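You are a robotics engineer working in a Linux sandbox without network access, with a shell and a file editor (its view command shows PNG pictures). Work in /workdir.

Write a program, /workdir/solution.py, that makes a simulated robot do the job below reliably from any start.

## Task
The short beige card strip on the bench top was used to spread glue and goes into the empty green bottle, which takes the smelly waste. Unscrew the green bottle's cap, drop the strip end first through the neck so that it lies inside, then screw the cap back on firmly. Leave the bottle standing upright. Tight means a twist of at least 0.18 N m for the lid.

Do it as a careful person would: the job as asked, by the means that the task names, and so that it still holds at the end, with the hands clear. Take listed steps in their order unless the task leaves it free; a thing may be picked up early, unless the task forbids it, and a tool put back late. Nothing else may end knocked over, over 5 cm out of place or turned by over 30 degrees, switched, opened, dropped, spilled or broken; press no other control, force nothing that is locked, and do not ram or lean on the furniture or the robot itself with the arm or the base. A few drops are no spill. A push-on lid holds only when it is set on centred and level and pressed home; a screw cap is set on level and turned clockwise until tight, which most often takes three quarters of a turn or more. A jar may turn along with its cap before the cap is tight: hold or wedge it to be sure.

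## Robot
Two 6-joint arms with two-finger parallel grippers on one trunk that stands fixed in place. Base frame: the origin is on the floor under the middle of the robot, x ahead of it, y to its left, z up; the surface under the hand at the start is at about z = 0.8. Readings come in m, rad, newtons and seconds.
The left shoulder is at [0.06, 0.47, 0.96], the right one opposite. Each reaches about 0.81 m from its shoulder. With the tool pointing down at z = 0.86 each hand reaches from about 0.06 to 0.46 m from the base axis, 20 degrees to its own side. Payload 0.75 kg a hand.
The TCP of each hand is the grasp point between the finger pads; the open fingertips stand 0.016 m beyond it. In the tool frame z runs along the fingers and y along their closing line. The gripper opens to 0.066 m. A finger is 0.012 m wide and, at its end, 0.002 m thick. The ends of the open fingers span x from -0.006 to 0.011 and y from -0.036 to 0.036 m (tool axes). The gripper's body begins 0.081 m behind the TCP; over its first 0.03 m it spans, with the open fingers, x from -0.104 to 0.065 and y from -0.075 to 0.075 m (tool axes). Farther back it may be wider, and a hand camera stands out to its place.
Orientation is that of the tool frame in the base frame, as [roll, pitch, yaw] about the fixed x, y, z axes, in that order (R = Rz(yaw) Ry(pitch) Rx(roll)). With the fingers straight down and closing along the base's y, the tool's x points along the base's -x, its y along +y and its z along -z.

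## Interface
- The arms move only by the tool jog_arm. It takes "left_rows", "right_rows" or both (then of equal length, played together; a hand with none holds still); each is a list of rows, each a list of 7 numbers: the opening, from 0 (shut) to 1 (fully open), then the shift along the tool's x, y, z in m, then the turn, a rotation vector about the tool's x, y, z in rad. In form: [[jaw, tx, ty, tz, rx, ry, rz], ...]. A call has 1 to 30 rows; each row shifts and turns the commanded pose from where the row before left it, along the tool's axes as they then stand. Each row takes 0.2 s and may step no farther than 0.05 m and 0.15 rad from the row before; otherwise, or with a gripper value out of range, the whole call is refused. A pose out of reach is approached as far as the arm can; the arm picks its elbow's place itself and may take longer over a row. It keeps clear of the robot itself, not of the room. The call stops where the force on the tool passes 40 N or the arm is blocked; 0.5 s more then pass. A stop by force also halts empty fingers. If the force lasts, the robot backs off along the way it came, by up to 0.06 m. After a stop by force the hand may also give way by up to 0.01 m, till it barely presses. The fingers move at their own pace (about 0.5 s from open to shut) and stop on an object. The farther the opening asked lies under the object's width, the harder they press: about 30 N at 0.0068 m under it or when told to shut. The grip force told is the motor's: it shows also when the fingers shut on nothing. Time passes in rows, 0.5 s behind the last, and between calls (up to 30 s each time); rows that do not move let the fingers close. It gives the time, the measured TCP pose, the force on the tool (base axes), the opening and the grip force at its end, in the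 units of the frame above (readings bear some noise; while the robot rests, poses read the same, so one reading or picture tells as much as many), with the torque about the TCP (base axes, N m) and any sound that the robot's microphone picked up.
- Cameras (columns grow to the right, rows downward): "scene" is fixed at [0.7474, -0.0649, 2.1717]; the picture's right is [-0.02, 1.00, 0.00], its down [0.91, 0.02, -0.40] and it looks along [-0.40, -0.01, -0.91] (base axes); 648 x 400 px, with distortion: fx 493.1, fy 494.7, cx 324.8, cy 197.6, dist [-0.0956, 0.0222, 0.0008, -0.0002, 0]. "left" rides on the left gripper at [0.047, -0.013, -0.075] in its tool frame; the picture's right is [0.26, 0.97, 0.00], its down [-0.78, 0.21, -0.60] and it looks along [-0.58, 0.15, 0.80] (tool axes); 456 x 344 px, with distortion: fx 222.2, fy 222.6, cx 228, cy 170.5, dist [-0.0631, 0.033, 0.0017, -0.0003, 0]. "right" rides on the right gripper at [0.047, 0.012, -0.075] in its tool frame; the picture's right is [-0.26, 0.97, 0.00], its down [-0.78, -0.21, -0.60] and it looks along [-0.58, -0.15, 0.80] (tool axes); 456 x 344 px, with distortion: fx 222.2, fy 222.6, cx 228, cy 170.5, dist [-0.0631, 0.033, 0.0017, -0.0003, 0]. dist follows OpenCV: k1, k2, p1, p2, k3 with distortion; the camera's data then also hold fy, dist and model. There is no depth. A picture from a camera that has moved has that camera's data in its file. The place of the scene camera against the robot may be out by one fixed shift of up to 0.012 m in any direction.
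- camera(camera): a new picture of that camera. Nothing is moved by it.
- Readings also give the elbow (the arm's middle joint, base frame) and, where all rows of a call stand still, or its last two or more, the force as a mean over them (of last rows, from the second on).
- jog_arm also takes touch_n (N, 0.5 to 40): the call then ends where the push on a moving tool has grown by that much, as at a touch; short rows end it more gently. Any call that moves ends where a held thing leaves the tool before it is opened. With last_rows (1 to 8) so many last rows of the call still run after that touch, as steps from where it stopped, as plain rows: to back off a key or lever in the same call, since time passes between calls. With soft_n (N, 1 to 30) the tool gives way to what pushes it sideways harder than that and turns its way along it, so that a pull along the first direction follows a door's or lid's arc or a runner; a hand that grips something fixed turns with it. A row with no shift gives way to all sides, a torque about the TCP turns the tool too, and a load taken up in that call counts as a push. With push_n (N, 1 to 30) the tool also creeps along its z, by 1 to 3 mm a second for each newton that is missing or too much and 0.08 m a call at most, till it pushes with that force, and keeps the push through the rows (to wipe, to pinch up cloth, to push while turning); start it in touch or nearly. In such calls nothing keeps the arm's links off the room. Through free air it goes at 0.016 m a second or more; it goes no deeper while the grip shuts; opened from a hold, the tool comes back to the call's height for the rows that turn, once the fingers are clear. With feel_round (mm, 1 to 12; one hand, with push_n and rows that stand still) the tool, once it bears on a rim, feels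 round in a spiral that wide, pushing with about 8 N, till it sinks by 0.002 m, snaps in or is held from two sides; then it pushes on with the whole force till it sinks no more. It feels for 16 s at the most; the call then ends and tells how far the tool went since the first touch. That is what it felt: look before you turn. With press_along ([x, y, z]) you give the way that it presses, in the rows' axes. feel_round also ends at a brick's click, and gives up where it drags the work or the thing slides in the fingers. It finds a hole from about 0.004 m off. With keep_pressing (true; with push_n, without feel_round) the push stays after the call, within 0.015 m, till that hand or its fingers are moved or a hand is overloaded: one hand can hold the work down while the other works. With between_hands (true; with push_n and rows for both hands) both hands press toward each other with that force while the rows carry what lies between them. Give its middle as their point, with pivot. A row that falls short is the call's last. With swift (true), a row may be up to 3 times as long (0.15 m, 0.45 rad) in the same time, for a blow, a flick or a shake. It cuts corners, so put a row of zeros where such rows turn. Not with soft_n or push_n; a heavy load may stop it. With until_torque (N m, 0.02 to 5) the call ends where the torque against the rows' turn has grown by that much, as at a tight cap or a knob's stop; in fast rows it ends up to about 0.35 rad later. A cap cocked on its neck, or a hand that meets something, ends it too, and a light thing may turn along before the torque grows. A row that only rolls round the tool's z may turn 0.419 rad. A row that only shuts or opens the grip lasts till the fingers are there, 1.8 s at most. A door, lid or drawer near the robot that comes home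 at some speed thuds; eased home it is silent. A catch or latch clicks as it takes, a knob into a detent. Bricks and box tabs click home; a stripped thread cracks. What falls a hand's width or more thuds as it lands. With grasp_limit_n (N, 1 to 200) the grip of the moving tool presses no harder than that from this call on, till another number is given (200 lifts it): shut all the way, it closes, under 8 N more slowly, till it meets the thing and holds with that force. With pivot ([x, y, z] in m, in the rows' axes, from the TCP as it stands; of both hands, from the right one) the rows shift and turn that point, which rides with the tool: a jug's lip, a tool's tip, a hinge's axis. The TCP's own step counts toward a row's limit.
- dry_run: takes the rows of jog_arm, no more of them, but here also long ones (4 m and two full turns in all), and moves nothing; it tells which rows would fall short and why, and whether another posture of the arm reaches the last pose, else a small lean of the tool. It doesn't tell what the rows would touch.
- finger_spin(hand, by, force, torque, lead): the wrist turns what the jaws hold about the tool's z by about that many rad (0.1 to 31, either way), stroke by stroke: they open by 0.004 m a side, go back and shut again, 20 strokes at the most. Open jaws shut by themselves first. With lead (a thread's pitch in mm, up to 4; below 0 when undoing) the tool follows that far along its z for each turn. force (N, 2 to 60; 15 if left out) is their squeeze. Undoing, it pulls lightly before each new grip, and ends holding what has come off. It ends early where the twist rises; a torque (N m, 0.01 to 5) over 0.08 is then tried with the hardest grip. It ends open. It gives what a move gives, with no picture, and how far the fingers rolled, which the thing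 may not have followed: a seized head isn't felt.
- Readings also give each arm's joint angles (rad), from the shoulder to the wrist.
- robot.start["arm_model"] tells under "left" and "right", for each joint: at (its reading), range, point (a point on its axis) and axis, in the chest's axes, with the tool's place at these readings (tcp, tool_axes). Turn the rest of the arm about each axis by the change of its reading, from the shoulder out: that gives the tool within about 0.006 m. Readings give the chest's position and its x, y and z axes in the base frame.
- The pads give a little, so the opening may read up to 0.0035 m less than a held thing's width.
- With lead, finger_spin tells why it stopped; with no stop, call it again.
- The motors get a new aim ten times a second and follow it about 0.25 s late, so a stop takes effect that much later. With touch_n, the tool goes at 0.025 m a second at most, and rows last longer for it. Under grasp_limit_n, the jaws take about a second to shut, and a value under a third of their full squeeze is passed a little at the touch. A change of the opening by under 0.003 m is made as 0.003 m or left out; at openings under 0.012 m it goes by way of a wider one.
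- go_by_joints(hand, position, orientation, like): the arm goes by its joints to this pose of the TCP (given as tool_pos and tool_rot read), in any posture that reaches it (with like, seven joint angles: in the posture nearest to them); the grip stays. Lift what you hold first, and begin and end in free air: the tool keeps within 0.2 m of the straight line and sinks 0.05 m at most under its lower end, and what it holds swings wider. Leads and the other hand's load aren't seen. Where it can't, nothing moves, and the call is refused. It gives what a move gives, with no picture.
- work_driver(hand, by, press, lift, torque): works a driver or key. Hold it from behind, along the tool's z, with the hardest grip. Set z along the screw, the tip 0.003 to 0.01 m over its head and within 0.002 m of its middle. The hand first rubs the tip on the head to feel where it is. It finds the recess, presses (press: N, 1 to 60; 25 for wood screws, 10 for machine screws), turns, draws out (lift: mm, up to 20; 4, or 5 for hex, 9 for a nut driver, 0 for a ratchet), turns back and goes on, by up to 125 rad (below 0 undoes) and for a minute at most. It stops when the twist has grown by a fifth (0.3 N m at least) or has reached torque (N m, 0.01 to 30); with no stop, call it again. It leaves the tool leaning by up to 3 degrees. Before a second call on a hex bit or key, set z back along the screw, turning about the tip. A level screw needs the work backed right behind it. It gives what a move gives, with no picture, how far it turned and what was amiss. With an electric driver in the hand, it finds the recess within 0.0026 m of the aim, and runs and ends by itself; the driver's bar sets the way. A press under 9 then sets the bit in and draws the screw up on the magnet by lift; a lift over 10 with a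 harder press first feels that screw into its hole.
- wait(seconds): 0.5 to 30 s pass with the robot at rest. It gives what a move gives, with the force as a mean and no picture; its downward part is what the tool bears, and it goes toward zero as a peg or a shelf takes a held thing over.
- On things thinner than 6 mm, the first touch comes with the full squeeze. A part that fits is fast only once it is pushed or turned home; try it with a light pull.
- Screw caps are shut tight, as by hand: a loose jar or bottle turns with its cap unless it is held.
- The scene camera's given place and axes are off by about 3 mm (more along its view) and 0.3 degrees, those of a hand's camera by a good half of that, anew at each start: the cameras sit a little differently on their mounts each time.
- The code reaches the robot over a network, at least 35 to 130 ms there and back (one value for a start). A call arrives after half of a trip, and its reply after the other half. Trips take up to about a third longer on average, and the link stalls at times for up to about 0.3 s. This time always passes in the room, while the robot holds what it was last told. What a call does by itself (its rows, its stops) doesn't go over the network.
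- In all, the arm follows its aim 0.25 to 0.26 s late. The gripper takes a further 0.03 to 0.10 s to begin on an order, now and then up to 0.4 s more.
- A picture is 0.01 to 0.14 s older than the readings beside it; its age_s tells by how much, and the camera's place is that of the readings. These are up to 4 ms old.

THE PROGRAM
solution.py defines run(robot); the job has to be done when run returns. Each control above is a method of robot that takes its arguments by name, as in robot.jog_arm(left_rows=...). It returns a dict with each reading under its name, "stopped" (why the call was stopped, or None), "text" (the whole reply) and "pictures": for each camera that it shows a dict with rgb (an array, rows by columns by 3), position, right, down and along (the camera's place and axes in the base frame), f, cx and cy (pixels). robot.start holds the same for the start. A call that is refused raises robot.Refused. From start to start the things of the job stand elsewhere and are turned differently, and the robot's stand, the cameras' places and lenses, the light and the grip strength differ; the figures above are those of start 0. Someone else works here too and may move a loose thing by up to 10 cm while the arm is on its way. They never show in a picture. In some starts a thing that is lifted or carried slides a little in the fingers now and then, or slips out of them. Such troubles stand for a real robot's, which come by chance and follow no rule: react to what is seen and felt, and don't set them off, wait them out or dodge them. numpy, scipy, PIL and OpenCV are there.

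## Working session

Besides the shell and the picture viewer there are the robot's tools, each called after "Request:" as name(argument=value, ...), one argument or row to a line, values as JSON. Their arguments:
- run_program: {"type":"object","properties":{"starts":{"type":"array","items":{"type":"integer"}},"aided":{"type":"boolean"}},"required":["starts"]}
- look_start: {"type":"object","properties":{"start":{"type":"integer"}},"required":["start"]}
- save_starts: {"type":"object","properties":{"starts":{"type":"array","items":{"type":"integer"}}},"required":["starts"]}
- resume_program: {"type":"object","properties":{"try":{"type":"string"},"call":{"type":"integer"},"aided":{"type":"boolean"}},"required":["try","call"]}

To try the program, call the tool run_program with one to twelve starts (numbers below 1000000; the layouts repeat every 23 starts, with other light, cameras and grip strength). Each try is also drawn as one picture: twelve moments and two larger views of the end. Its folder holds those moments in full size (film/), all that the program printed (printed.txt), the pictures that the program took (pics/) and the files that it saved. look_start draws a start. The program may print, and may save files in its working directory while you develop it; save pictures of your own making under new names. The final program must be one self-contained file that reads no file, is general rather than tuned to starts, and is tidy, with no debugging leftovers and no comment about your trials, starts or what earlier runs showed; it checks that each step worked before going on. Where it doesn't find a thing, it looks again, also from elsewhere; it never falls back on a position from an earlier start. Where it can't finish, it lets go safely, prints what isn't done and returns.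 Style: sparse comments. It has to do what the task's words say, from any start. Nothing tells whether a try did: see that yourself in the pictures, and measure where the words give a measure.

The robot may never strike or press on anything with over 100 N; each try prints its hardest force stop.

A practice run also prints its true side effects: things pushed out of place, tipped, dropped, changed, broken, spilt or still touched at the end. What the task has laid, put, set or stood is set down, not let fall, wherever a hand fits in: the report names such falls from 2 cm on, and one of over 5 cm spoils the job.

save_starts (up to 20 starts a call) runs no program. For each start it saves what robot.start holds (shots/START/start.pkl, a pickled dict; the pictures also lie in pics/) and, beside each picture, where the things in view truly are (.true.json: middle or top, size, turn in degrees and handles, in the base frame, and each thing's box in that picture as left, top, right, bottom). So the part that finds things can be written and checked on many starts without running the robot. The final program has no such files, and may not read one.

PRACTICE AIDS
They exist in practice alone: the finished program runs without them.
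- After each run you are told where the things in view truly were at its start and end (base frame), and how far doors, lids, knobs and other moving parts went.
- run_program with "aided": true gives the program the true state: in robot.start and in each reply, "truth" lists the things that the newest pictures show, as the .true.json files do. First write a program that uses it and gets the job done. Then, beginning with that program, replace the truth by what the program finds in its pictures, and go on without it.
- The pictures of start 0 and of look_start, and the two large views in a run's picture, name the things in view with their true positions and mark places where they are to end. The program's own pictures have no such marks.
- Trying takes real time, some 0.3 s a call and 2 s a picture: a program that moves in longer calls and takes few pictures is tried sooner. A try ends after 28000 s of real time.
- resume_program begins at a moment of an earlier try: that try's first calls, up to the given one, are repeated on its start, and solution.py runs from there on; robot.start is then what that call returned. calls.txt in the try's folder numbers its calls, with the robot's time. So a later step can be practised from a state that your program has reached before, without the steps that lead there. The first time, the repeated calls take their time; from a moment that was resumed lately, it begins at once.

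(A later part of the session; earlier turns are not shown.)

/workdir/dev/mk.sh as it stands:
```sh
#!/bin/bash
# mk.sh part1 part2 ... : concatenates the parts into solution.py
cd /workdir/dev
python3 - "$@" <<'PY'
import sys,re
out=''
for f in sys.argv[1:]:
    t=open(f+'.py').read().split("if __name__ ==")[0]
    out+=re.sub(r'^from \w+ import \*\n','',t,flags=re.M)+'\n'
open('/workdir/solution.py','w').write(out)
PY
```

```bash
cd /workdir/src; wc -l *.py; cat mk.sh; cat e_job.py
```

```text
   115 a_geo.py
   116 b_bench.py
   211 c_see.py
   289 d_hand.py
    26 dv.py
   672 e_job.py
   534 e_job_old.py
    45 x1.py
    32 x2.py
    48 x3.py
    32 x4.py
    32 x5.py
    62 x6.py
     7 x7.py
    43 z_dev.py
  2264 total
#!/bin/bash
# mk.sh main [run call] : dev build;  mk.sh main final : clean build
cd /workdir/src
python3 - "$@" <<'PY'
import sys,re
a=sys.argv[1:]; final=a[-1]=='final'
out=''
for f in ['a_geo','b_bench','c_see','d_hand']+a[0].split(',')+([] if final else ['z_dev']):
    out+=re.sub(r'^from \w+ import \*\n+','\n\n',open(f+'.py').read(),flags=re.M)
if final:
    out=re.sub(r'^.*#D\n','',out,flags=re.M)
    out=re.sub(r'\n{4,}','\n\n\n',out)
elif len(a)>2: out+='REPLAY = (%r, %s)\n'%(a[1],a[2])
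open('/workdir/solution.py','w').write(out)
compile(out,'solution.py','exec')
PY
from d_hand import *

TIP = np.array([0.0075, 0, 0.016])
GRIP_Z, GRIP_TILT, CAP_GRIP, STROKE, LIFT, LEAN, SLANT = 0.095, 1.42, 0.003, 2.8, 0.014, 0.5, 0.35
CAP_GAP, STRIP_GAP, CLUTTER_H, TORQUE, TRIES, TOPPLE = 0.031, 0.0175, 0.13, 0.3, 12, 0.12
ASIDE = (0, -0.003, 0.003)
Pinch = namedtuple('Pinch', 'hand along skew tilt')


def seats(origin, axes, pivot, shifts, pitches):
    """A frame after each slide along its own axes and each turn about the line between the fingers."""
    turns = [turn([0, pitch, 0]) for pitch in pitches]
    return [(pivot + T @ (origin + axes @ shift - pivot), T @ axes) for shift in product(*shifts) for T in turns]


def held_cap():
    top = CAP_GRIP * UP
    return Load('cap', CAP_GAP, 0.0, cap_outline, rims(CAP), -CAP_H * UP,
                seats(top, np.diag([1, -1, -1]), top, (ASIDE, ASIDE, [0]), (0, 0.1, -0.1)),
                [0.004, 0.003, 0.004, 0.01, 0.1], (8, 5, 3, 2, 2))


def held_strip(plan):
    free, axes = 0.04 - 0.009 * np.tan(abs(plan.skew)), turn([0, plan.tilt - np.pi / 2, 0])
    corners = np.array(list(product((-0.001, 0.001), (-STRIP_W / 2, STRIP_W / 2), (free - STRIP_L, free))))
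    pinch, shifts = TIP - 0.001 * axes[:, 0], ([0], ASIDE, (0, -0.004, 0.004, -0.008, 0.008))
    return Load('strip', STRIP_GAP, plan.tilt, partial(strip_outline, free=free), corners, free * UP,
                seats(pinch, axes, pinch, shifts, (0, -0.15, 0.15, 0.3, 0.45)),
                [0.002, 0.003, 0.004, 0.02, 0.1], (7, 4, 3, 2, 2))


def held_bottle(hand, foot, capped):
    (p, R), shifts = hand.pose(), ((0, -0.012, -0.024, 0.012), [0], (0, -0.012))
    axes = R.T @ turn(hand.heading(foot) * UP)
    return Load('bottle', hand.gap(), 0.0, partial(bottle_outline, capped=capped), rims(BODY), 0 * UP,
                seats(R.T @ (foot - p), axes, 0 * UP, shifts, (0, -0.15, 0.15, -0.3, 0.3)),
                [0.02, 0.004, 0.01, 0.03, 0.2], (24, 14, 8, 4, 2, 2))


def pinch_pose(plan, middle, axis):
    axis = axis * np.sign(axis @ plan.along)
    R = tool_axes(bearing(axis) + plan.skew, plan.tilt)
    return middle - (0.015 - 0.009 * np.tan(abs(plan.skew))) * axis - R @ TIP, R


def from_bottle(points, foot):
    outside = apart(points, foot[..., None, :]) - np.interp(points[:, 2] - BENCH, *CAPPED.T)
    above = points[:, 2] - BENCH - CAP_TOP
    return (np.hypot(outside.clip(0), above.clip(0)) + np.maximum(outside, above).clip(None, 0)).min(-1)


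class Job:
    def __init__(self, robot):
        self.robot = Robot(robot)
        self.left, self.right = Hand(self.robot, 'left'), Hand(self.robot, 'right')
        self.bench = self.foot = self.home = self.strip = self.cap = None
        self.capped, self.tight, self.upset, self.tried = True, True, True, []

    # Moving about

    def from_clutter(self, points):
        return np.maximum(self.bench.back - 0.01 - points[:, 0], points[:, 2] - BENCH - CLUTTER_H).min()

    def clearance(self, hand, q):
        points = hand.hull(q)
        room = points[:, 2].min() - BENCH
        if self.foot is not None:
            room = min(room, from_bottle(points, self.foot), self.from_clutter(points))
        return room

    def travel(self, hand, p, R, like=(0, 0, 0, 0, 1.0, 0)):
        """Takes a hand to a pose by its joints, drawn in on the way where that keeps it clearer."""
        start, goal = hand.joints(), hand.solve(p, R, like, margin=0.01)
        if goal is None:
            raise Setback(f'the {hand.side} hand cannot reach {p.round(3)}')
        first, last = (np.r_[q[0], -0.3, 1.5, q[3:]] for q in (start, goal))
        routes = [[goal], [(start + last) / 2, goal], [(first + goal) / 2, goal], [first, last, goal]]

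        def room(route):
            path = np.concatenate([np.linspace(a, b, 9)[1:] for a, b in zip([start] + route, route)])
            return min(0.03, *(self.clearance(hand, q) for q in path))

        note('  room', np.round([room(r) for r in routes], 3))  #D
        for q in max(routes, key=room):
            hand.swing(q)

    def leave(self, hand):
        """Takes a hand out of its work, opened unless it carries something."""
        way, hand.way_out = hand.way_out, None
        if way is not None:
            if not hand.holds():
                hand.grip(hand.WIDEST)
            try:
                hand.line(hand.pose()[0] + way, step=0.012)
            except Setback:
                hand.nudge(way)
        if not hand.holds():
            hand.load = None

    def put_down(self, hand):
        """Lays the held thing on a free spot that the hand reaches."""
        middle, side = (self.bench.front + self.bench.back) / 2, np.sign(hand.shoulder[1])
        others = [p for p in (self.foot, self.cap, self.strip and self.strip[0]) if p is not None]
        places = grid([middle - 0.02, middle + 0.02], side * np.arange(0.06, 0.41, 0.02)).reshape(-1, 3)
        options = []
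        for place, swivel in product(places, (0, -0.6, 0.6, -1.2, 1.2)):
            R = tool_axes(hand.heading(place) + swivel, np.clip(hand.load_tilt(), 0, 0.9))
            p = place - R @ hand.tip()
            points = hand.sweep((p - 0.01 * UP, p + 0.09 * UP), R)
            if points is not None:
                room = min(0.2, 4 * from_bottle(points, self.foot), 8 * self.from_clutter(points), *apart(np.array(others), place))
                options.append((room - 0.05 * norm(place[:2] - [middle - 0.02, 0.34 * side]) - 0.02 * abs(swivel), place, p, R))
        if not options:
            raise Setback(f'there is no place for the {hand.load.name}')
        _, place, p, R = max(options, key=lambda option: option[0])
        self.travel(hand, p + 0.08 * UP, R)
        hand.way_out = 0.08 * UP
        hand.move(p + 0.012 * UP, R, step=0.015)
        hand.touch_down(p, R)
        hand.check_load()
        if hand.load.name == 'cap':
            self.cap = place
        hand.load = None
        self.leave(hand)

    def rest(self, hand):
        self.leave(hand)
        if hand.load:
            self.put_down(hand)
        place = np.array([0.27, 0.45 * np.sign(hand.shoulder[1]), 1.13])
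        if norm(hand.pose()[0] - place) > 0.03:
            self.travel(hand, place, tool_axes(0))

    def clear_hands(self):
        self.rest(self.left)
        self.rest(self.right)

    # Finding things

    def overviews(self):
        """Views of the whole bench: the fixed camera's, then those of the hands."""
        self.clear_hands()
        view = self.robot.view('scene')
        self.bench = self.bench or Bench(view)
        yield view
        for hand in (self.left, self.right):
            for heading in -np.sign(hand.shoulder[1]) * np.array([0.3, 0.8, 1.2]):
                self.travel(hand, on_bench(hand.shoulder) + 0.36 * toward(heading) + 0.3 * UP, tool_axes(heading))
                yield hand.look(self.bench)
            self.rest(hand)

    def find_bottle(self):
        for view in self.overviews():
            foot, cover = spot(view, CAPPED if self.capped else BODY, np.array([0.4, 0.1, BENCH]), 0.4)
            note('scene bottle', foot.round(4), round(cover, 2))  #D
            if cover > 0.7:
                self.foot = foot
                return
        raise Lost('no upright green bottle is in sight')

    def strip_on_bench(self, view):
        return strip_in(view, (self.bench.front - 0.02, -0.55), (self.bench.back + 0.07, 0.55))

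    def find_strip(self):
        for view in self.overviews():
            self.strip = self.strip_on_bench(view)
            if self.strip:
                return
        raise Lost('the card strip is not in sight')

    def find_cap(self):
        """Finds the cap on the bench, or else takes it to be on the bottle."""
        for view in self.overviews():
            view.hide(self.foot + rims(BODY + [0, 0.012]))
            place, cover = spot(view, CAP, np.array([0.4, 0.1, BENCH]), 0.45)
            note('scene cap', place.round(4), round(cover, 2))  #D
            if cover > 0.7:
                self.cap = place
                return
        self.capped = True

    def refresh(self):
        if self.upset:
            self.find_bottle()
            if not self.capped and self.cap is None:
                self.find_cap()
            self.upset = False

    def see_bottle(self, hand, level=False, height_doubt=0.002):
        """Renews the bottle's place from a hand's picture. Gives the middle of its mouth."""
        view = hand.look_past_load(self.bench if level else None)
        outline, spread = partial(bottle_outline, capped=self.capped), [0.02, 0.02, height_doubt, 0.01, 0.01]
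        near, cover = spot(view, BODY, self.foot, 0.13)
        fits = [fit(view, outline, start, np.eye(3), spread) for start in (near, self.foot)]
        foot, axes, quality = max(fits, key=lambda f: f[2])
        note('bottle', near.round(4), round(cover, 2), foot.round(4), (foot + RIM * axes[:, 2]).round(4), np.degrees(rotvec(axes)).round(1), np.round([f[2] for f in fits], 2), hasattr(view, 'dbg') and len(view.dbg['uv']))  #D
        keep('bottle', p=view.p, R=view.R, hidden=view.hidden, foot=foot, axes=axes, capped=self.capped, side=hand.side, before=self.foot, pose=hand.pose())  #D
        if quality < 0.5:
            raise Setback('the bottle is not where it was')
        moved = apart(foot, self.foot)
        self.foot = on_bench(foot + GRIP_Z * axes[:, 2])
        if moved > 0.035:
            raise Setback('the bottle has moved')
        return foot + RIM * axes[:, 2]

    def strip_inside(self):
        """Looks down through the neck for the strip."""
        hand = self.left
        self.rest(self.right)
        R = self.drop_axes(hand, self.foot, 0.8)
        self.travel(hand, self.foot + 0.27 * UP - 0.03 * R[:, 2], R)
        hand.way_out = 0.04 * UP
        mouth = self.see_bottle(hand, level=True)
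        hand.settle(mouth + 0.115 * UP - R @ hand.eye, R, within=0.002)
        return card_in_mouth(hand.look(), mouth)

    def see_strip(self, hand, level=False):
        middle, axis = self.strip
        found = strip_in(hand.look(self.bench if level else None), middle - 0.08, middle + 0.08)
        if not found or apart(found[0], middle) > 0.03 or abs(found[1] @ axis) < 0.97:
            raise Setback('the strip is not where it was')
        self.strip = found

    def see_cap(self, level=False):
        """Renews the place of the cap on the bench. Gives the middle of its top."""
        view = self.left.look(self.bench if level else None)
        view.hide(self.foot + rims(BODY + [0, 0.005]))
        near, cover = spot(view, CAP, self.cap, 0.04)
        top, _, quality = fit(view, cap_outline, near + CAP_H * UP, np.eye(3), [0.02, 0.02, 0.005, 0.01, 0.01])
        note('loose cap', near.round(4), round(cover, 2), top.round(4), round(quality, 2))  #D
        keep('cap', p=view.p, R=view.R, hidden=view.hidden, top=top)  #D
        self.cap = on_bench(top) if quality > 0.5 else None
        if self.cap is None:
            raise Setback('the cap is not where it was')
        return top

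    # Planning

    def side_grip(self, foot, back=0.0):
        heading = self.right.heading(foot)
        return foot + GRIP_Z * UP - back * toward(heading), tool_axes(heading, GRIP_TILT)

    def can_hold(self, foot):
        return self.right.solve(*self.side_grip(foot, -0.005), margin=0.04) is not None

    def drop_axes(self, hand, foot, tilt, lean=0.0):
        """The hand's axes that hang a strip, pinched with this tilt, end down and leaning in its own plane."""
        side = np.sign(hand.shoulder[1])
        heading = hand.heading(foot) + 0.25 * side
        return turn(side * lean * toward(heading)) @ tool_axes(heading, np.pi / 2 - tilt, np.pi)

    def can_drop(self, hand, foot, tilt):
        axes = (self.drop_axes(hand, foot, tilt, lean) for lean in (0, LEAN))
        return all(hand.solve(foot + (RIM + 0.06) * UP - R @ TIP, R) is not None for R in axes)

    def pinches(self):
        """The ways to pinch the strip, as (cost, plan, points that the hand takes up)."""
        middle, axis = self.strip
        for hand, end, skew, tilt in product((self.right, self.left), (1, -1), np.linspace(-0.75, 0.75, 11),
                                             (0.4, 0.52, 0.66, 0.8)):
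            plan = Pinch(hand, end * axis, skew, tilt)
            p, R = pinch_pose(plan, middle, axis)
            points = hand.sweep((p, p + 0.025 * UP - 0.05 * R[:, 2], p + 0.08 * UP), R)
            if points is None:
                continue
            cost = (skew / 0.4) ** 2 + ((tilt - 0.5) / 0.3) ** 2 + max(1.5 - self.from_clutter(points) / 0.01, 0) ** 2
            cost += 4 * (hand is self.left) + 3 * sum(norm(rotvec(R.T @ old)) < 0.2 for old in self.tried)
            yield cost, plan, points

    def plan(self, with_strip):
        """Where the bottle is to stand for both hands to work on it, and how to pinch the strip then."""
        spots = grid(np.arange(self.bench.front + 0.06, self.bench.back - 0.04, 0.02), np.arange(-0.1, 0.3, 0.02))
        spots = np.r_[[self.foot], spots.reshape(-1, 3)]
        reach = apart(spots, self.left.shoulder), apart(spots, self.right.shoulder)
        costs = 4 * apart(spots, self.foot) + (np.clip(reach[0] - 0.46, 0, 1) / 0.035) ** 2
        costs += (np.clip(reach[1] - 0.66, 0, 1) / 0.04) ** 2 + 1.5 * (np.arange(len(spots)) > 0)
        usable = (reach[0] < 0.505) & np.array([self.can_hold(spot) for spot in spots])
        for other in (self.cap, self.strip and self.strip[0]):
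            if other is not None:
                usable[1:] &= apart(spots[1:], other) > 0.08
        spots, costs = spots[usable], costs[usable]
        options = []
        if len(spots) and not with_strip:
            options.append((costs, None))
        elif len(spots):
            drops = cache(lambda hand, tilt: np.array([self.can_drop(hand, spot, tilt) for spot in spots]))
            for cost, plan, points in self.pinches():
                cramped = (1 - from_bottle(points, spots) / 0.04).clip(0) ** 2
                options.append((np.where(drops(plan.hand, plan.tilt), costs + cost + 12 * cramped, np.inf), plan))
        costs, plan = min(options, key=lambda option: option[0].min(), default=(np.array([np.inf]), None))
< truncated lines 324-358 >
...leave(hand)
        self.travel(hand, self.foot + 0.275 * UP, tool_axes(heading))
        self.see_bottle(hand, level=True)
        self.travel(hand, self.foot + 0.26 * UP, R)
        hand.way_out = 0.06 * UP
        mouth = self.see_bottle(hand, level=True)
        hand.settle(mouth + (0.012 * UP - R @ hand.tip() if hand.load else 0.03 * UP), R)
        return self.see_bottle(hand), R

    def grip_cap(self, roll):
        hand = self.left
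        hand.grip(0.05)
        mouth, R = self.over_mouth(roll)
        hand.settle(mouth + (CAP_TOP - RIM + CAP_GRIP) * UP, R)
        if not 0.022 < hand.grip(0) < 0.037:
            raise Setback('the fingers missed the top of the bottle')
        self.home = self.foot if self.home is None else self.home

    def bring(self, goal):
        """Carries the bottle to a place and sets it down."""
        if apart(self.foot, goal) < 0.012:
            return
        if self.can_hold(self.foot) and self.can_hold(goal):
            hand = self.right
            self.rest(self.left)
            self.hold_bottle()
        else:
            hand = self.left
            self.rest(self.right)
            self.grip_cap(0)
        hand.take(held_bottle(hand, self.foot, self.capped))
        hand.see_load(0.5)
        standing, (p, R) = hand.seat, hand.pose()
        swivel = turn((hand.heading(goal) - hand.heading(self.foot)) * UP)
        hand.way_out = swivel @ hand.way_out
        try:
            hand.move(p + LIFT * UP, R, step=0.004)
            hand.settle(p + LIFT * UP, R, within=0.002, tries=2)
            hand.move(goal + swivel @ (p - self.foot) + LIFT * UP, swivel @ R, step=0.01)
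        finally:
            self.stand(hand, (R @ standing[1])[:, 2], (p + R @ standing[0])[2])
        if norm(hand.seat[0] - standing[0]) > 0.008:
            raise Setback('the bottle slid in the fingers')
        if hand is self.left:
            self.rest(hand)

    def stand(self, hand, upright, floor):
        """Sets the held bottle down, turned upright about the wrist however it has slid, and opens the fingers."""
        def righting():
            return np.cross(hand.pose()[1] @ hand.seat[1][:, 2], upright)

        try:
            hand.see_load(0.5)
            for _ in range(4):
                (p, before), (foot, _) = hand.pose(), hand.seat
                R = turn(righting()) @ before
                p = (p + hand.TOOL * (R - before)[:, 2]) * LEVEL + (floor - R[2] @ foot) * UP
                if norm(righting()) > 0.03:
                    hand.settle(p + 0.008 * UP, R, within=0.002, tries=2)
                hand.touch_down(p, R)
                self.foot = on_bench(p + R @ foot)
                seen = hand.see_load(0.5)
                note('STAND', seen, np.degrees(righting()).round(1), show())  #D
                if not seen or norm(righting()) < 0.07:
                    break
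        finally:
            hand.load = None
            hand.grip(hand.WIDEST)

    # The cap

    def take_cap_off(self):
        hand = self.left
        self.hold_bottle()
        self.grip_cap(STROKE)
        self.tight = False
        if abs(hand.gap() - CAP_GAP) > 0.003:
            self.capped = False
            raise Lost('the cap is not in sight')
        hand.move(hand.pose()[0] + 0.002 * UP)
        stopped = hand.roll(-STROKE - hand.joints()[5], rise=0.004)
        if stopped:
            raise Setback(stopped)
        (p, R), low = hand.pose(), self.right.pose()[0]
        hand.move(p + 0.018 * UP, R, step=0.003)
        note('lift', hand.pose()[0] - p, self.right.pose()[0] - low, hand.gap())  #D
        if (hand.pose()[0] - p - self.right.pose()[0] + low)[2] < 0.011 or hand.gap() < 0.025:
            raise Setback('the cap is still on')
        self.capped = False
        hand.take(held_cap())

    def fetch_cap(self):
        hand, R = self.left, tool_axes(0)
        hand.grip(0.055)
        self.travel(hand, self.cap + 0.15 * UP, R)
        hand.way_out = 0.08 * UP
        self.see_cap(level=True)
        hand.settle(self.cap + 0.045 * UP, R, within=0.002)
        hand.settle(self.see_cap() + CAP_GRIP * UP, R)
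        hand.grip(0)
        self.cap = None
        if not hand.take(held_cap()):
            raise Setback('the fingers missed the cap')
        hand.move(hand.pose()[0] + 0.015 * UP, step=0.005)
        if not hand.see_load(0.45):
            raise Setback('the cap sits badly in the fingers')

    def seat_cap(self):
        """Sets the cap on aslant, draws it till its low side hooks on the neck, and levels it under a light push."""
        hand, tip = self.left, self.left.tip()
        mouth, level = self.over_mouth(0.4 - STROKE)
        aside = level[:, 1]

        def pose(offset, height, lean):
            R = turn(lean * np.cross(UP, aside)) @ level
            return mouth + offset * aside + height * UP - R @ tip, R

        def height():
            p, R = hand.pose()
            return (p + R @ tip - mouth)[2]

        def tell(tag):  #D
            p, R = hand.pose(); c = p + R @ tip - mouth  #D
            note('AT', tag, np.round(np.array([c @ np.cross(aside, UP), c @ aside, c[2]]) * 1e3, 1), hand.read('wrist_force'))  #D

        for _ in range(4):
            if not hand.see_load(0.45):
                raise Setback('the cap sits badly in the fingers')
            tip = tip if norm(hand.tip() - tip) < 0.004 else hand.tip()
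            hand.move(*pose(0.005, 0.014, SLANT))
            hand.settle(*pose(0.005, 0.008, SLANT), tries=2)
            hand.move(*pose(0.005, -0.001, SLANT), step=0.002)
            downward = dict(push_n=2, press_along=list(-hand.pose()[1][2]))
            hand.play([np.zeros(6)] * 4, **downward)
            landed = height()
            tell('landed')  #D
            hand.line(*pose(-0.005, height(), SLANT), step=0.0015, **downward)
            tell('slid')  #D
            hand.line(*pose(-0.003, height(), 0), step=0.0015, push_n=2)
            tell('level')  #D
            hand.roll(0.6, pace=0.1, push_n=3)
            tell('turned')  #D
            if height() < max(landed - 0.004, -0.007) and hand.holds():
                self.capped, hand.load = True, None
                return mouth
            hand.move(hand.pose()[0] + 0.014 * UP, step=0.003)
            hand.move(*pose(0, 0.014, 0))
            mouth = self.see_bottle(hand)
        raise Setback('the cap does not go over the neck')

    def bears_twist(self):
        """Turns the cap on in small steps till the wrist, at rest, reads the full twist."""
        for _ in range(10):
            self.left.roll(0.015)
            if self.left.read('torque')[2] > TORQUE:
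                return True
        return False

    def tighten(self, mouth):
        hand, turned = self.left, 0.0
        for _ in range(4):
            hand.grip(0.042)
            hand.roll(-STROKE - hand.joints()[5])
            hand.settle(mouth + 0.009 * UP, tool_axes(hand.heading(mouth), 0, -STROKE))
            if abs(hand.grip(0) - CAP_GAP) > 0.003:
                raise Setback('the fingers missed the cap')
            hand.move(hand.pose()[0] - 0.002 * UP)
            begin = hand.joints()[5]
            stopped = hand.roll(STROKE - begin, rise=-0.004, pace=0.2, until_torque=TORQUE)
            turned += hand.joints()[5] - begin
            if stopped and self.bears_twist():
                note('TURNED', np.degrees(turned).round(), hand.read('torque'), self.right.read('torque'), show())  #D
                if turned < 3.5:
                    raise Setback(f'the cap binds after only {np.degrees(turned):.0f} degrees')
                print(f'The cap bears {hand.read("torque")[2]:.2f} N m after {np.degrees(turned):.0f} degrees.')
                return
        raise Setback('the cap does not get tight')

    # The strip

    def pinch(self, plan):
        hand = plan.hand
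        heading = hand.heading(self.strip[0])
        hand.grip(0.04)
        self.travel(hand, self.strip[0] - 0.17 * toward(heading) + 0.25 * UP, tool_axes(heading, 0.1))
        self.see_strip(hand, level=True)
        p, R = pinch_pose(plan, *self.strip)
        self.tried.append(R)
        self.travel(hand, p + 0.025 * UP - 0.05 * R[:, 2], R)
        hand.way_out = 0.08 * UP
        self.see_strip(hand, level=True)
        p, R = pinch_pose(plan, *self.strip)
        hand.settle(p + 0.02 * UP - 0.02 * R[:, 2], R, within=0.002)
        self.see_strip(hand)
        p, R = pinch_pose(plan, *self.strip)
        hand.settle(p + 0.012 * UP, R)
        hand.touch_down(p, R)
        for _ in range(3):
            if hand.grip(0, 6) < STRIP_GAP + 0.0004:
                break
            hand.nudge(0.002 * UP)
        if hand.gap() > STRIP_GAP + 0.0004 or abs(plan.skew) > 0.35:
            hand.line(hand.pose()[0] + 0.002 * UP - 0.035 * unit(R[:, 2] * LEVEL), step=0.005)
            self.tried.pop()
            raise Setback('the strip lay askew in the fingers and was drawn nearer')
        if not hand.take(held_strip(plan)):
            raise Setback('the fingers missed the strip')
        hand.move(hand.pose()[0] + 0.02 * UP, step=0.005)
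        self.leave(hand)
        if not hand.load:
            raise Setback('the strip slipped out of the fingers')
        self.tried.pop()

    def see_held_strip(self, hand):
        """Measures the strip's seat with its free end against the green of the bottle's shoulder."""
        for lean in (LEAN, LEAN / 3):
            R = self.drop_axes(hand, self.foot, hand.load.tilt, lean)
            sight = R @ (hand.tip() - hand.eye)
            hand.move(self.foot + 0.13 * UP + sight * (RIM - 0.11) / sight[2] - R @ hand.tip(), R)
            if hand.see_load(0.8) and self.can_drop(hand, self.foot, hand.load_tilt()):
                return
        raise Setback('the strip sits badly in the fingers')

    def thread(self, hand):
        """Hooks the strip's low corner into the mouth, leads it to the wall and straightens it. Tells whether it went in."""
        side, tilt = np.sign(hand.shoulder[1]), hand.load_tilt()
        ahead = unit(self.drop_axes(hand, self.foot, tilt)[:, 2] * LEVEL)
        across = side * np.cross(ahead, UP)

        def pose(aside, height, lean=LEAN, pitch=0.0, back=0.0):
            R = self.drop_axes(hand, self.foot, tilt + side * pitch, lean)
            corner = hand.tip() + [0, side * STRIP_W / 2, 0]
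            return mouth + aside * across + height * UP - back * ahead - R @ corner, R

        mouth = self.foot + RIM * UP
        hand.settle(*pose(0.004, 0.015, back=0.07), within=0.002)
        mouth = self.see_bottle(hand, height_doubt=0.01)
        hand.move(*pose(0.004, 0.018))
        again = self.see_bottle(hand, height_doubt=0.01)
        note('MOUTH', np.round(np.array([(again - mouth) @ across, (again - mouth)[2], (again - mouth) @ ahead]) * 1e3, 1))  #D
        if apart(again, mouth) > 0.008:
            return False
        mouth = (mouth + again) / 2
        hand.settle(*pose(0.004, 0.005))
        for ways in (((0.004, -0.004), (0.011, -0.005)), ((0.012, -0.007, LEAN / 2), (0.012, -0.012, 0), (0.009, -0.018, 0, TOPPLE))):
            tip = hand.tip()
            for way in ways:
                hand.move(*pose(*way), step=0.003)
                p, R = hand.pose(); c = p + R @ (tip + [0, side * STRIP_W / 2, 0]) - mouth; note('CORNER', way, np.round(np.array([c @ across, c[2], c @ ahead]) * 1e3, 1), show())  #D
            seen = hand.see_load(0.7)
            slid = hand.seat[1].T @ (hand.tip() - tip)
            note('TIP moved', (slid * 1e3).round(1))  #D
            if not seen or slid[2] < -0.003 or norm(slid[:2]) > 0.004:
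                return False
        return True

    def insert(self, hand):
        R = self.drop_axes(hand, self.foot, hand.load.tilt, LEAN)
        ahead = unit(self.drop_axes(hand, self.foot, hand.load.tilt)[:, 2] * LEVEL)
        self.travel(hand, self.foot + (RIM + 0.034) * UP - 0.11 * ahead - R @ hand.tip(), R)
        hand.way_out = 0.06 * UP - 0.02 * ahead
        for _ in range(3):
            self.see_bottle(hand, level=True)
            self.see_held_strip(hand)
            if self.thread(hand):
                hand.grip(0.04)
                hand.load = None
                self.leave(hand)
                return
            hand.move(hand.pose()[0] + 0.035 * UP, step=0.006)
            hand.move(self.foot + (RIM + 0.034) * UP - 0.11 * ahead - R @ hand.tip(), R)
        raise Setback('the strip does not go into the neck')

    # The steps of the job

    def unscrew(self):
        self.refresh()
        if self.capped:
            self.find_strip()
            self.bring(self.plan(True)[0])
            self.take_cap_off()
        self.clear_hands()
        if self.cap is None:
            raise Setback('the cap slipped out of the fingers')

    def drop_strip(self):
        self.refresh()
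        try:
            self.find_strip()
        except Lost:
            if self.strip_inside():
                return
            raise
        place, plan = self.plan(True)
        self.bring(place)
        self.leave(self.right)
        if plan.hand is self.left:
            self.rest(self.right)
        self.pinch(plan)
        self.strip = None
        self.insert(plan.hand)
        if not self.strip_inside():
            raise Setback('the strip is not seen in the bottle')

    def screw_on(self):
        self.refresh()
        self.bring(self.plan(False)[0])
        if self.capped:
            self.take_cap_off()
        else:
            self.hold_bottle()
            self.fetch_cap()
        self.tighten(self.seat_cap())
        self.tight = True
        self.leave(self.left)

    def put_back(self):
        self.refresh()
        self.bring(self.home)
        self.find_bottle()
        if apart(self.foot, self.home) > 0.04:
            raise Setback('the bottle is not in its place')

    def attempt(self, step):
        """Runs a step till it works or a thing is lost. Tells whether it worked."""
        for _ in range(TRIES):
            note('=====', step.__name__, _)  #D
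            try:
                step()
                return True
            except Setback as setback:
                print(f'Setback in {step.__name__}: {setback}')
                self.upset = True
                if isinstance(setback, Lost):
                    break
        return False


def run(robot):
    job = Job(robot)
    inside = job.attempt(job.unscrew) and job.attempt(job.drop_strip)
    closed = job.tight or job.attempt(job.screw_on)
    standing = job.home is None or job.attempt(job.put_back)
    clear = job.attempt(job.clear_hands)
    undone = [text for done, text in (
        (inside, 'the strip is not known to be in the bottle'), (closed, 'the cap is not on tight'),
        (standing, 'the bottle is not known to stand in its place'), (clear, 'the hands are not clear')) if not done]
    print('Not done: ' + '; '.join(undone) if undone else 'Done: the strip is in the bottle and the cap is on tight.')
```

```bash
cd /workdir; cat runs/041_start112/out.txt 2>/dev/null | tail -40; ls runs | tail -30
```

```text
still 0.0174 tle [0.358, 0.116, 0.902] -141 1 rip [0.351, 0.125, 1.022] -44 89 lid [0.365, 0.336, 0.808] 48 0
  nudge [0.   0.   0.03] [0.3269 0.125  1.057 ] [ -1.7 -14.2  -5.2]
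[-0.00040407  0.00220307  0.01890608] 0.0174 tle [0.359, 0.115, 0.901] -141 0 rip [0.35, 0.128, 1.04] -46 88 lid [0.365, 0.336, 0.808] 48 0
  nudge [0.02 0.   0.  ] [0.3429 0.1242 1.0655] [ -6.5 -20.6  -3. ]
0.0174 tle [0.359, 0.115, 0.901] -141 0 rip [0.366, 0.127, 1.048] -45 89 lid [0.365, 0.336, 0.808] 48 0
  nudge [-0.02 -0.   -0.  ] [0.3281 0.1272 1.06  ] [ 3.4 10.6  3.1]
0.0174 tle [0.359, 0.115, 0.901] -141 0 rip [0.351, 0.13, 1.043] -45 88 lid [0.365, 0.336, 0.808] 48 0
  nudge [0.02 0.   0.  ] [0.3427 0.1251 1.0658] [ -6.8 -20.3  -3.4]
0.0174 tle [0.359, 0.115, 0.901] -141 0 rip [0.366, 0.128, 1.049] -45 89 lid [0.365, 0.336, 0.808] 48 0
  nudge [-0.02 -0.   -0.  ] [0.3283 0.1275 1.0575] [ 4.4 13.9  2.5]
0.0174 tle [0.359, 0.115, 0.901] -141 0 rip [0.351, 0.13, 1.04] -46 88 lid [0.365, 0.336, 0.808] 48 0
  nudge [0.02 0.   0.  ] [0.3435 0.1249 1.0658] [ -6.1 -18.9  -3.5]
0.0174 tle [0.359, 0.115, 0.901] -141 0 rip [0.366, 0.128, 1.049] -45 88 lid [0.365, 0.336, 0.808] 48 0
  nudge [-0.02 -0.   -0.  ] [0.3276 0.1289 1.0631] [2.8 9.  3.4]
0.0174 tle [0.359, 0.115, 0.901] -141 0 rip [0.351, 0.132, 1.046] -45 88 lid [0.365, 0.336, 0.808] 48 0
037_start24
037_start4
037_start44
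037_start5
038_start5
039_start100
039_start101
039_start102
039_start103
039_start104
039_start105
039_start106
039_start107
039_start108
039_start109
039_start110
039_start111
040_start101
040_start105
040_start106
040_start107
040_start110
040_start111
040_start112
040_start113
040_start114
040_start115
040_start116
040_start117
041_start112
```

```bash
cd /workdir/src; sed -n 320,362p e_job.py; cat d_hand.py
```

```text
    def over_mouth(self, roll):
        """Brings the left hand, or the cap in it, over the bottle's mouth. Gives the mouth and the hand's axes."""
        hand = self.left
        heading = hand.heading(self.foot)
        R = tool_axes(heading, 0, roll)
        self.leave(hand)
        self.travel(hand, self.foot + 0.275 * UP, tool_axes(heading))
        self.see_bottle(hand, level=True)
        self.travel(hand, self.foot + 0.26 * UP, R)
        hand.way_out = 0.06 * UP
        mouth = self.see_bottle(hand, level=True)
        hand.settle(mouth + (0.012 * UP - R @ hand.tip() if hand.load else 0.03 * UP), R)
        return self.see_bottle(hand), R

    def grip_cap(self, roll):
        hand = self.left
        hand.grip(0.05)
        mouth, R = self.over_mouth(roll)
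        hand.settle(mouth + (CAP_TOP - RIM + CAP_GRIP) * UP, R)
        if not 0.022 < hand.grip(0) < 0.037:
            raise Setback('the fingers missed the top of the bottle')
        self.home = self.foot if self.home is None else self.home

    def bring(self, goal):
        """Carries the bottle to a place and sets it down."""
        if apart(self.foot, goal) < 0.012:
            return
        if self.can_hold(self.foot) and self.can_hold(goal):
            hand = self.right
            self.rest(self.left)
            self.hold_bottle()
        else:
            hand = self.left
            self.rest(self.right)
            self.grip_cap(0)
        hand.take(held_bottle(hand, self.foot, self.capped))
        hand.see_load(0.5)
        standing, (p, R) = hand.seat, hand.pose()
        swivel = turn((hand.heading(goal) - hand.heading(self.foot)) * UP)
        hand.way_out = swivel @ hand.way_out
        try:
            hand.move(p + LIFT * UP, R, step=0.004)
            hand.settle(p + LIFT * UP, R, within=0.002, tries=2)
from c_see import *

BEARING = 18
# A held thing. Its seats are frames in the hand's from which its outline is fitted; the first is the intended one.
Load = namedtuple('Load', 'name width tilt outline corners tip seats spread reaches')


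class Robot:
    """The robot's calls, with the newest readings kept."""

    def __init__(self, robot):
        self.robot, self.readings = robot, robot.start

    def call(self, name, **arguments):
        try:
            reply = getattr(self.robot, name)(**arguments)
        except self.robot.Refused as refusal:
            raise Setback(f'{name} was refused: {refusal}')
        if 'left_tool_pos' in reply:
            self.readings = reply
        return reply

    def view(self, camera):
        return View(self.call('camera', camera=camera)['pictures'][camera])


class Hand:
    """One arm. Its poses are the readings corrected by the joint offsets that its camera has shown."""
    UPPER, FORE, TOOL = np.array([0.0595, 0, 0.3]), 0.3, 0.1998
    LINKS = (0 * UP, UPPER, FORE * UP, 0 * UP, 0 * UP, TOOL * UP)
    SAG = np.array([0, -1.2, 0, 0, 0, 0])
    FINGER = np.array([[x, y, z] for z, xs, thick in (
        (0.016, (-0.003, 0.008), 0.003), (-0.02, (-0.009, 0.02), 0.014),
        (-0.045, (-0.014, 0.028), 0.022), (-0.06, (-0.02, 0.03), 0.03)) for x in xs
        for y in (0.05 * (0.016 - z), thick)])
    HULL = np.array([[x, side * y, z] for side in (-1, 1) for xs, ys, zs in (
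        ((-0.005, 0.01), (0.023,), (0.016,)), ((-0.01, 0.02), (0.034,), (-0.02,)), ((-0.015, 0.025), (0.045,), (-0.05,)),
        ((-0.03, 0.03), (0.04, 0.075), (-0.081, -0.105)), ((-0.104, -0.06, 0.065), (0.025,), (-0.081, -0.13)),
        ((-0.04, 0.04), (0.035,), (-0.16, -0.2, -0.24))) for x in xs for y in ys for z in zs])
    WIDEST = 0.066

    def __init__(self, robot, side):
        self.robot, self.side = robot, side
        start, used = robot.robot.start, [0, 1, 3, 4, 5, 6]
        model = start['arm_model'][side]
        self.shoulder = np.add(start['chest position'], model['point'][1])
        self.limits = np.array(model['range'])[used].T
        self.signs = np.where((side == 'left') & np.array([1, 0, 0, 1, 0, 1], bool), -1, 1)
        self.offsets, self.shift = np.zeros(6), np.zeros(3)
        self.doubt = np.diag(np.array([0.02, 0.008, 0.008, 0.05, 0.035, 0.08, 0.008, 0.008, 0.005]) ** 2)
        self.slack, self.opening = np.zeros(6), 1.0
        self.load = self.seat = self.eye = self.way_out = None

    def read(self, name):
        return np.array(self.robot.readings[f'{self.side}_{name}'])

    def gap(self):
        return float(self.read('finger_gap'))

    def read_pose(self):
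        return self.read('tool_pos'), Rotation.from_euler('xyz', self.read('tool_rot')).as_matrix()

    def chain(self, q):
        p, R, axes, pivots = self.shoulder, np.eye(3), [], []
        for angle, k, link in zip(q, (2, 1, 1, 2, 1, 2), self.LINKS):
            axes.append(R[:, k])
            pivots.append(p)
            R = R @ turn(np.eye(3)[k] * angle)
            p = p + R @ link
        return p, R, np.c_[np.cross(axes, p - pivots), axes].T

    def joints(self):
        q = np.delete(self.read('joint angles'), 2) * self.signs
        (p, R), (near, near_axes, J) = self.read_pose(), self.chain(q)
        weight = np.repeat([1, 0.3], 3)
        J, miss = J * weight[:, None], np.r_[p - near, rotvec(R @ near_axes.T)] * weight
        return q + np.linalg.solve(J.T @ J + 1e-3 * np.eye(6), J.T @ miss)

    def pose(self):
        p, R, _ = self.chain(self.joints() + self.offsets)
        return p + self.shift, R

    def solve(self, p, R, like=(0, 0, 0, 0, 1.0, 0), margin=0.03):
        """The joint readings for a pose, nearest to the given ones, or None if it is out of reach."""
        wrist = p - self.shift - self.shoulder - self.TOOL * R[:, 2]
        span, upper = norm(wrist), norm(self.UPPER)
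        if not 0.15 < span < upper + self.FORE - margin / 3:
            return None
        lean, base = np.arctan2(norm(wrist[:2]), wrist[2]), bearing(wrist)
        shoulder = lean - np.arccos((upper ** 2 + span ** 2 - self.FORE ** 2) / (2 * upper * span))
        shoulder -= np.arctan2(self.UPPER[0], self.UPPER[2])
        fore = lean + np.arccos((self.FORE ** 2 + span ** 2 - upper ** 2) / (2 * self.FORE * span))
        M = (turn([0, 0, base]) @ turn([0, fore, 0])).T @ R
        a, b, c = np.arctan2(M[1, 2], M[0, 2]), np.arccos(np.clip(M[2, 2], -1, 1)), np.arctan2(M[2, 1], -M[2, 0])
        options = [wrap(np.r_[base, shoulder, fore - shoulder, angles] - self.offsets)
                   for angles in ((a, b, c), (a + np.pi, -b, c + np.pi))]
        options = [q for q in options if (q > self.limits[0] + margin).all() and (q < self.limits[1] - margin).all()]
        return min(options, key=lambda q: norm(q[3:5] - like[3:5]), default=None)

    def sweep(self, points, R):
        """The room that the arm takes up at these points, or None if it cannot go straight between them."""
        postures = [self.solve(p, R, margin=0.04) for p in points]
        if any(q is None or abs(q[4]) < 0.25 or abs(q[5]) > 2.9 for q in postures) or np.ptp(postures, axis=0).max() > 1.3:
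            return None
        return np.concatenate([self.hull(q) for q in postures])

    def hull(self, q):
        p, R, _ = self.chain(q + self.offsets)
        wrist = p - self.TOOL * R[:, 2]
        elbow = self.shoulder + turn(q[0] * UP) @ turn([0, q[1], 0]) @ self.UPPER
        return np.r_[p + self.HULL @ R.T, np.linspace(wrist, elbow, 5) - 0.04 * UP] + self.shift

    def heading(self, p):
        return bearing(p - self.shoulder)

    def look(self, bench=None):
        """A picture placed by the corrected pose. With the bench given, the correction is renewed from it."""
        view = self.robot.view(self.side)
        p, R = self.read_pose()
        for side in (-1, 1):
            view.hide(p + (self.FINGER + [0, self.gap() / 2, 0]) * [1, side, 1] @ R.T)
        self.eye, eye_axes = R.T @ (view.p - p), R.T @ view.R
        p, R = self.pose()
        view.p, view.R = p + R @ self.eye, R @ eye_axes
        found = bench and bench.locate(view)
        if bench and not found: note('level failed', getattr(bench, 'score', 0))  #D
        if found:
            self.learn(view, *found)
            p, R = self.pose()
            view.p, view.R = p + R @ self.eye, R @ eye_axes
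        return view

    def holds(self):
        return bool(self.load) and abs(self.gap() / self.load.width - 1) < 0.13

    def take(self, load):
        self.load, self.seat = load, load.seats[0]
        return self.holds()

    def check_load(self):
        if self.load and not self.holds():
            raise Setback(f'the {self.load.name} slipped out of the fingers')

    def tip(self):
        return self.seat[0] + self.seat[1] @ self.load.tip

    def load_tilt(self):
        """The tilt of the hand at which the held thing lies as it did on the bench."""
        return self.load.tilt + rotvec(self.seat[1] @ self.load.seats[0][1].T)[1]

    def look_past_load(self, bench=None):
        self.check_load()
        view, (p, R) = self.look(bench), self.pose()
        if self.load:
            view.hide(p + (self.seat[0] + self.load.corners @ self.seat[1].T) @ R.T)
        return view

    def see_load(self, enough):
        """Renews the seat of the held thing if this share of its outline is met. Tells whether it was."""
        self.check_load()
        view, load, (p, R) = self.look(), self.load, self.pose()
        fits = [fit(view, load.outline, p + R @ origin, R @ axes, load.spread, load.reaches)
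                for origin, axes in [self.seat, *load.seats]]
        best, tip = max(f[2] for f in fits), p + R @ self.tip()
        origin, axes, quality = min((f for f in fits if f[2] > best - 0.05), key=lambda f: norm(f[0] + f[1] @ load.tip - tip))
        o, A = load.seats[0]; note('held', load.name, (A.T @ (R.T @ (origin - p) - o) * 1e3).round(1), np.degrees(rotvec((R @ A).T @ axes)).round(1), round(quality, 2), round(fits[0][2], 2), sum(f[2] > quality - 0.05 for f in fits))  #D
        keep('load', p=view.p, R=view.R, hidden=view.hidden, pose=(p, R), name=load.name, origin=origin, axes=axes, seats=load.seats, tilt=load.tilt, tip=load.tip)  #D
        if best > enough:
            self.seat = R.T @ (origin - p), R.T @ axes
        return best > enough

    def learn(self, view, p, R, covariance):
        self.doubt += np.diag(np.repeat([0.0007, 0.002, 0.0003], 3) ** 2)
        tip, _, J = self.chain(self.joints() + self.offsets)
        J[:3] += np.cross(J[3:].T, view.p - tip - self.shift).T
        H = np.c_[J, np.eye(6, 3)]
        miss = np.r_[p - view.p, rotvec(R @ view.R.T)]
        spread = H @ self.doubt @ H.T + 6 * covariance + np.diag(np.repeat([0.0007, 0.003], 3) ** 2)
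        if miss @ np.linalg.solve(spread, miss) > 45:
            note(self.side, 'level REJECT', (miss[:3] * 1e3).round(1), np.degrees(miss[3:]).round(1), miss @ np.linalg.solve(spread, miss))  #D
            self.doubt *= 2
            return
        gain = self.doubt @ H.T @ np.linalg.inv(spread)
        step = gain @ miss
        self.offsets, self.shift = self.offsets + step[:6], self.shift + step[6:]
        self.doubt -= gain @ H @ self.doubt
        note(self.side, 'level innov', (miss[:3] * 1e3).round(1), np.degrees(miss[3:]).round(1), 'chi %.0f' % (miss @ np.linalg.solve(spread, miss)), np.degrees(self.offsets).round(1), (self.shift * 1e3).round(1))  #D

    def play(self, steps, **options):
        rows = [[self.opening, *map(float, step)] for step in steps]
        for first in range(0, len(rows), 30):
            reply = self.robot.call('jog_arm', **{f'{self.side}_rows': rows[first:first + 30]}, **options)
            if reply['stopped']:
                self.slack = -self.SAG
                note('STOP', reply['stopped'][:150])  #D
                return reply['stopped']
        return None

    @staticmethod
    def backlash(q):
        """How far each joint's aim has to lead it before it moves; the shoulder's grows with its load."""
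        return np.array([0.0025, 0.006 + 0.009 * (np.sin(q[1] + 0.2) + np.sin(q[1] + q[2])), 0.006, 0.003, 0.003, 0.002])

    def follow(self, path, **options):
        """Goes through joint readings, leading each joint by its play. Gives the reason of a stop."""
        begin = q = self.joints()
        slack, steps = self.slack.copy(), []
        p, R, _ = self.chain(q + self.backlash(q) * (self.SAG + slack))
        for aim in path:
            moving = np.abs(aim - q) * len(path) > 0.0015
            slack[moving], q = np.sign(aim - q)[moving], aim
            next_p, next_R, _ = self.chain(q + self.backlash(q) * (self.SAG + slack))
            shift, twist = R.T @ (next_p - p), rotvec(R.T @ next_R)
            n = int(max(norm(shift) / 0.049, norm(twist) / 0.148)) + 1
            steps += [np.r_[turn(twist * k / n).T @ shift, twist] / n for k in range(n)]
            p, R = next_p, next_R
        stopped = self.play(steps + [np.zeros(6)] * 2, **options)
        if not stopped:
            end = self.joints()
            self.slack = np.where(np.abs(end - begin) > 0.003, slack, np.clip((q - end) / self.backlash(q) + slack, -1, 1))
        a, A, _ = self.chain(q + self.offsets); b, B = self.pose()  #D
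        note(' ', self.side[0], 't%.0f' % self.robot.readings['time'], b.round(4), 'err', ((b - a - self.shift) * 1e3).round(1), np.degrees(rotvec(B @ A.T)).round(1), 'F', self.read('wrist_force'), 'gap', self.read('finger_gap'), 'q', self.joints().round(1))  #D
        return stopped

    def line(self, p, R=None, step=0.035, **options):
        start, start_axes = self.pose()
        twist = np.zeros(3) if R is None else rotvec(start_axes.T @ R)
        n = int(max(norm(p - start) / step, norm(twist) / 0.11)) + 1
        path = [self.joints()]
        for k in np.arange(1, n + 1) / n:
            q = self.solve(start + (p - start) * k, start_axes @ turn(twist * k), path[-1], margin=0)
            if q is None or np.abs(q - path[-1]).max() > 0.9:
                raise Setback(f'the {self.side} hand cannot go straight to {p.round(3)}')
            path.append(q)
        return self.follow(path[1:], **options)

    def move(self, p, R=None, step=0.035):
        stopped = self.line(p, R, step)
        if stopped:
            raise Setback(stopped)

    def settle(self, p, R, within=0.001, tries=5):
        for _ in range(tries):
            self.move(p, R)
            now, axes = self.pose()
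            if self.read('wrist_force')[2] > BEARING and now[2] > p[2] + 0.001:
                self.nudge(0.005 * UP)
                break
            if apart(now, p) < within and abs(now[2] - p[2]) < within + 0.002 and norm(rotvec(axes.T @ R)) < 0.02:
                break

    def swing(self, goal):
        start = self.joints()
        n = int(np.max(np.abs(goal - start) / [0.06, 0.06, 0.08, 0.12, 0.12, 0.14])) + 1
        stopped = self.follow(np.linspace(start, goal, n + 1)[1:])
        if stopped:
            raise Setback(stopped)

    def nudge(self, shift):
        """Shifts the commanded pose, whatever the hand bears on. Gives how far the hand went."""
        before, R = self.pose()
        n = int(norm(shift) / 0.003) + 1
        self.play([np.r_[R.T @ shift / n, 0, 0, 0]] * n + [np.zeros(6)] * 2)
        note('  nudge', shift.round(4), self.pose()[0].round(4), self.read('wrist_force'))  #D
        return self.pose()[0] - before

    def touch_down(self, p, R):
        """Lowers the hand toward p till it sinks no more, then eases off."""
        aim = p + 0.003 * UP
        self.move(aim, R, step=0.004)
        for _ in range(8):
            if self.read('wrist_force')[2] > BEARING:
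                break
            aim = aim - 0.0025 * UP
            if self.nudge(-0.0025 * UP)[2] > -0.0007 and self.pose()[0][2] - aim[2] > 0.006:
                break
        self.nudge(np.clip(self.pose()[0][2] - aim[2], 0.003, 0.012) * UP)

    def roll(self, angle, rise=0.0, pace=0.3, **options):
        n = int(abs(angle) / pace) + 1
        stopped = self.play([[0, 0, -rise / n, 0, 0, angle / n]] * n + [np.zeros(6)] * 2, **options)
        note(' ', self.side[0], 'roll t%.0f' % self.robot.readings['time'], self.pose()[0].round(4), self.joints()[5].round(2), 'F', self.read('wrist_force'), self.read('torque'), 'gap', self.read('finger_gap'))  #D
        return stopped

    def grip(self, gap, force=200):
        self.opening = min(gap / self.WIDEST, 1.0)
        self.play([np.zeros(6)] * (4 if force > 30 else 10), grasp_limit_n=force)
        note(' ', self.side[0], 'grip', gap, self.read('finger_gap'), self.read('gripper_force'), self.pose()[0].round(4))  #D
        return self.gap()
```

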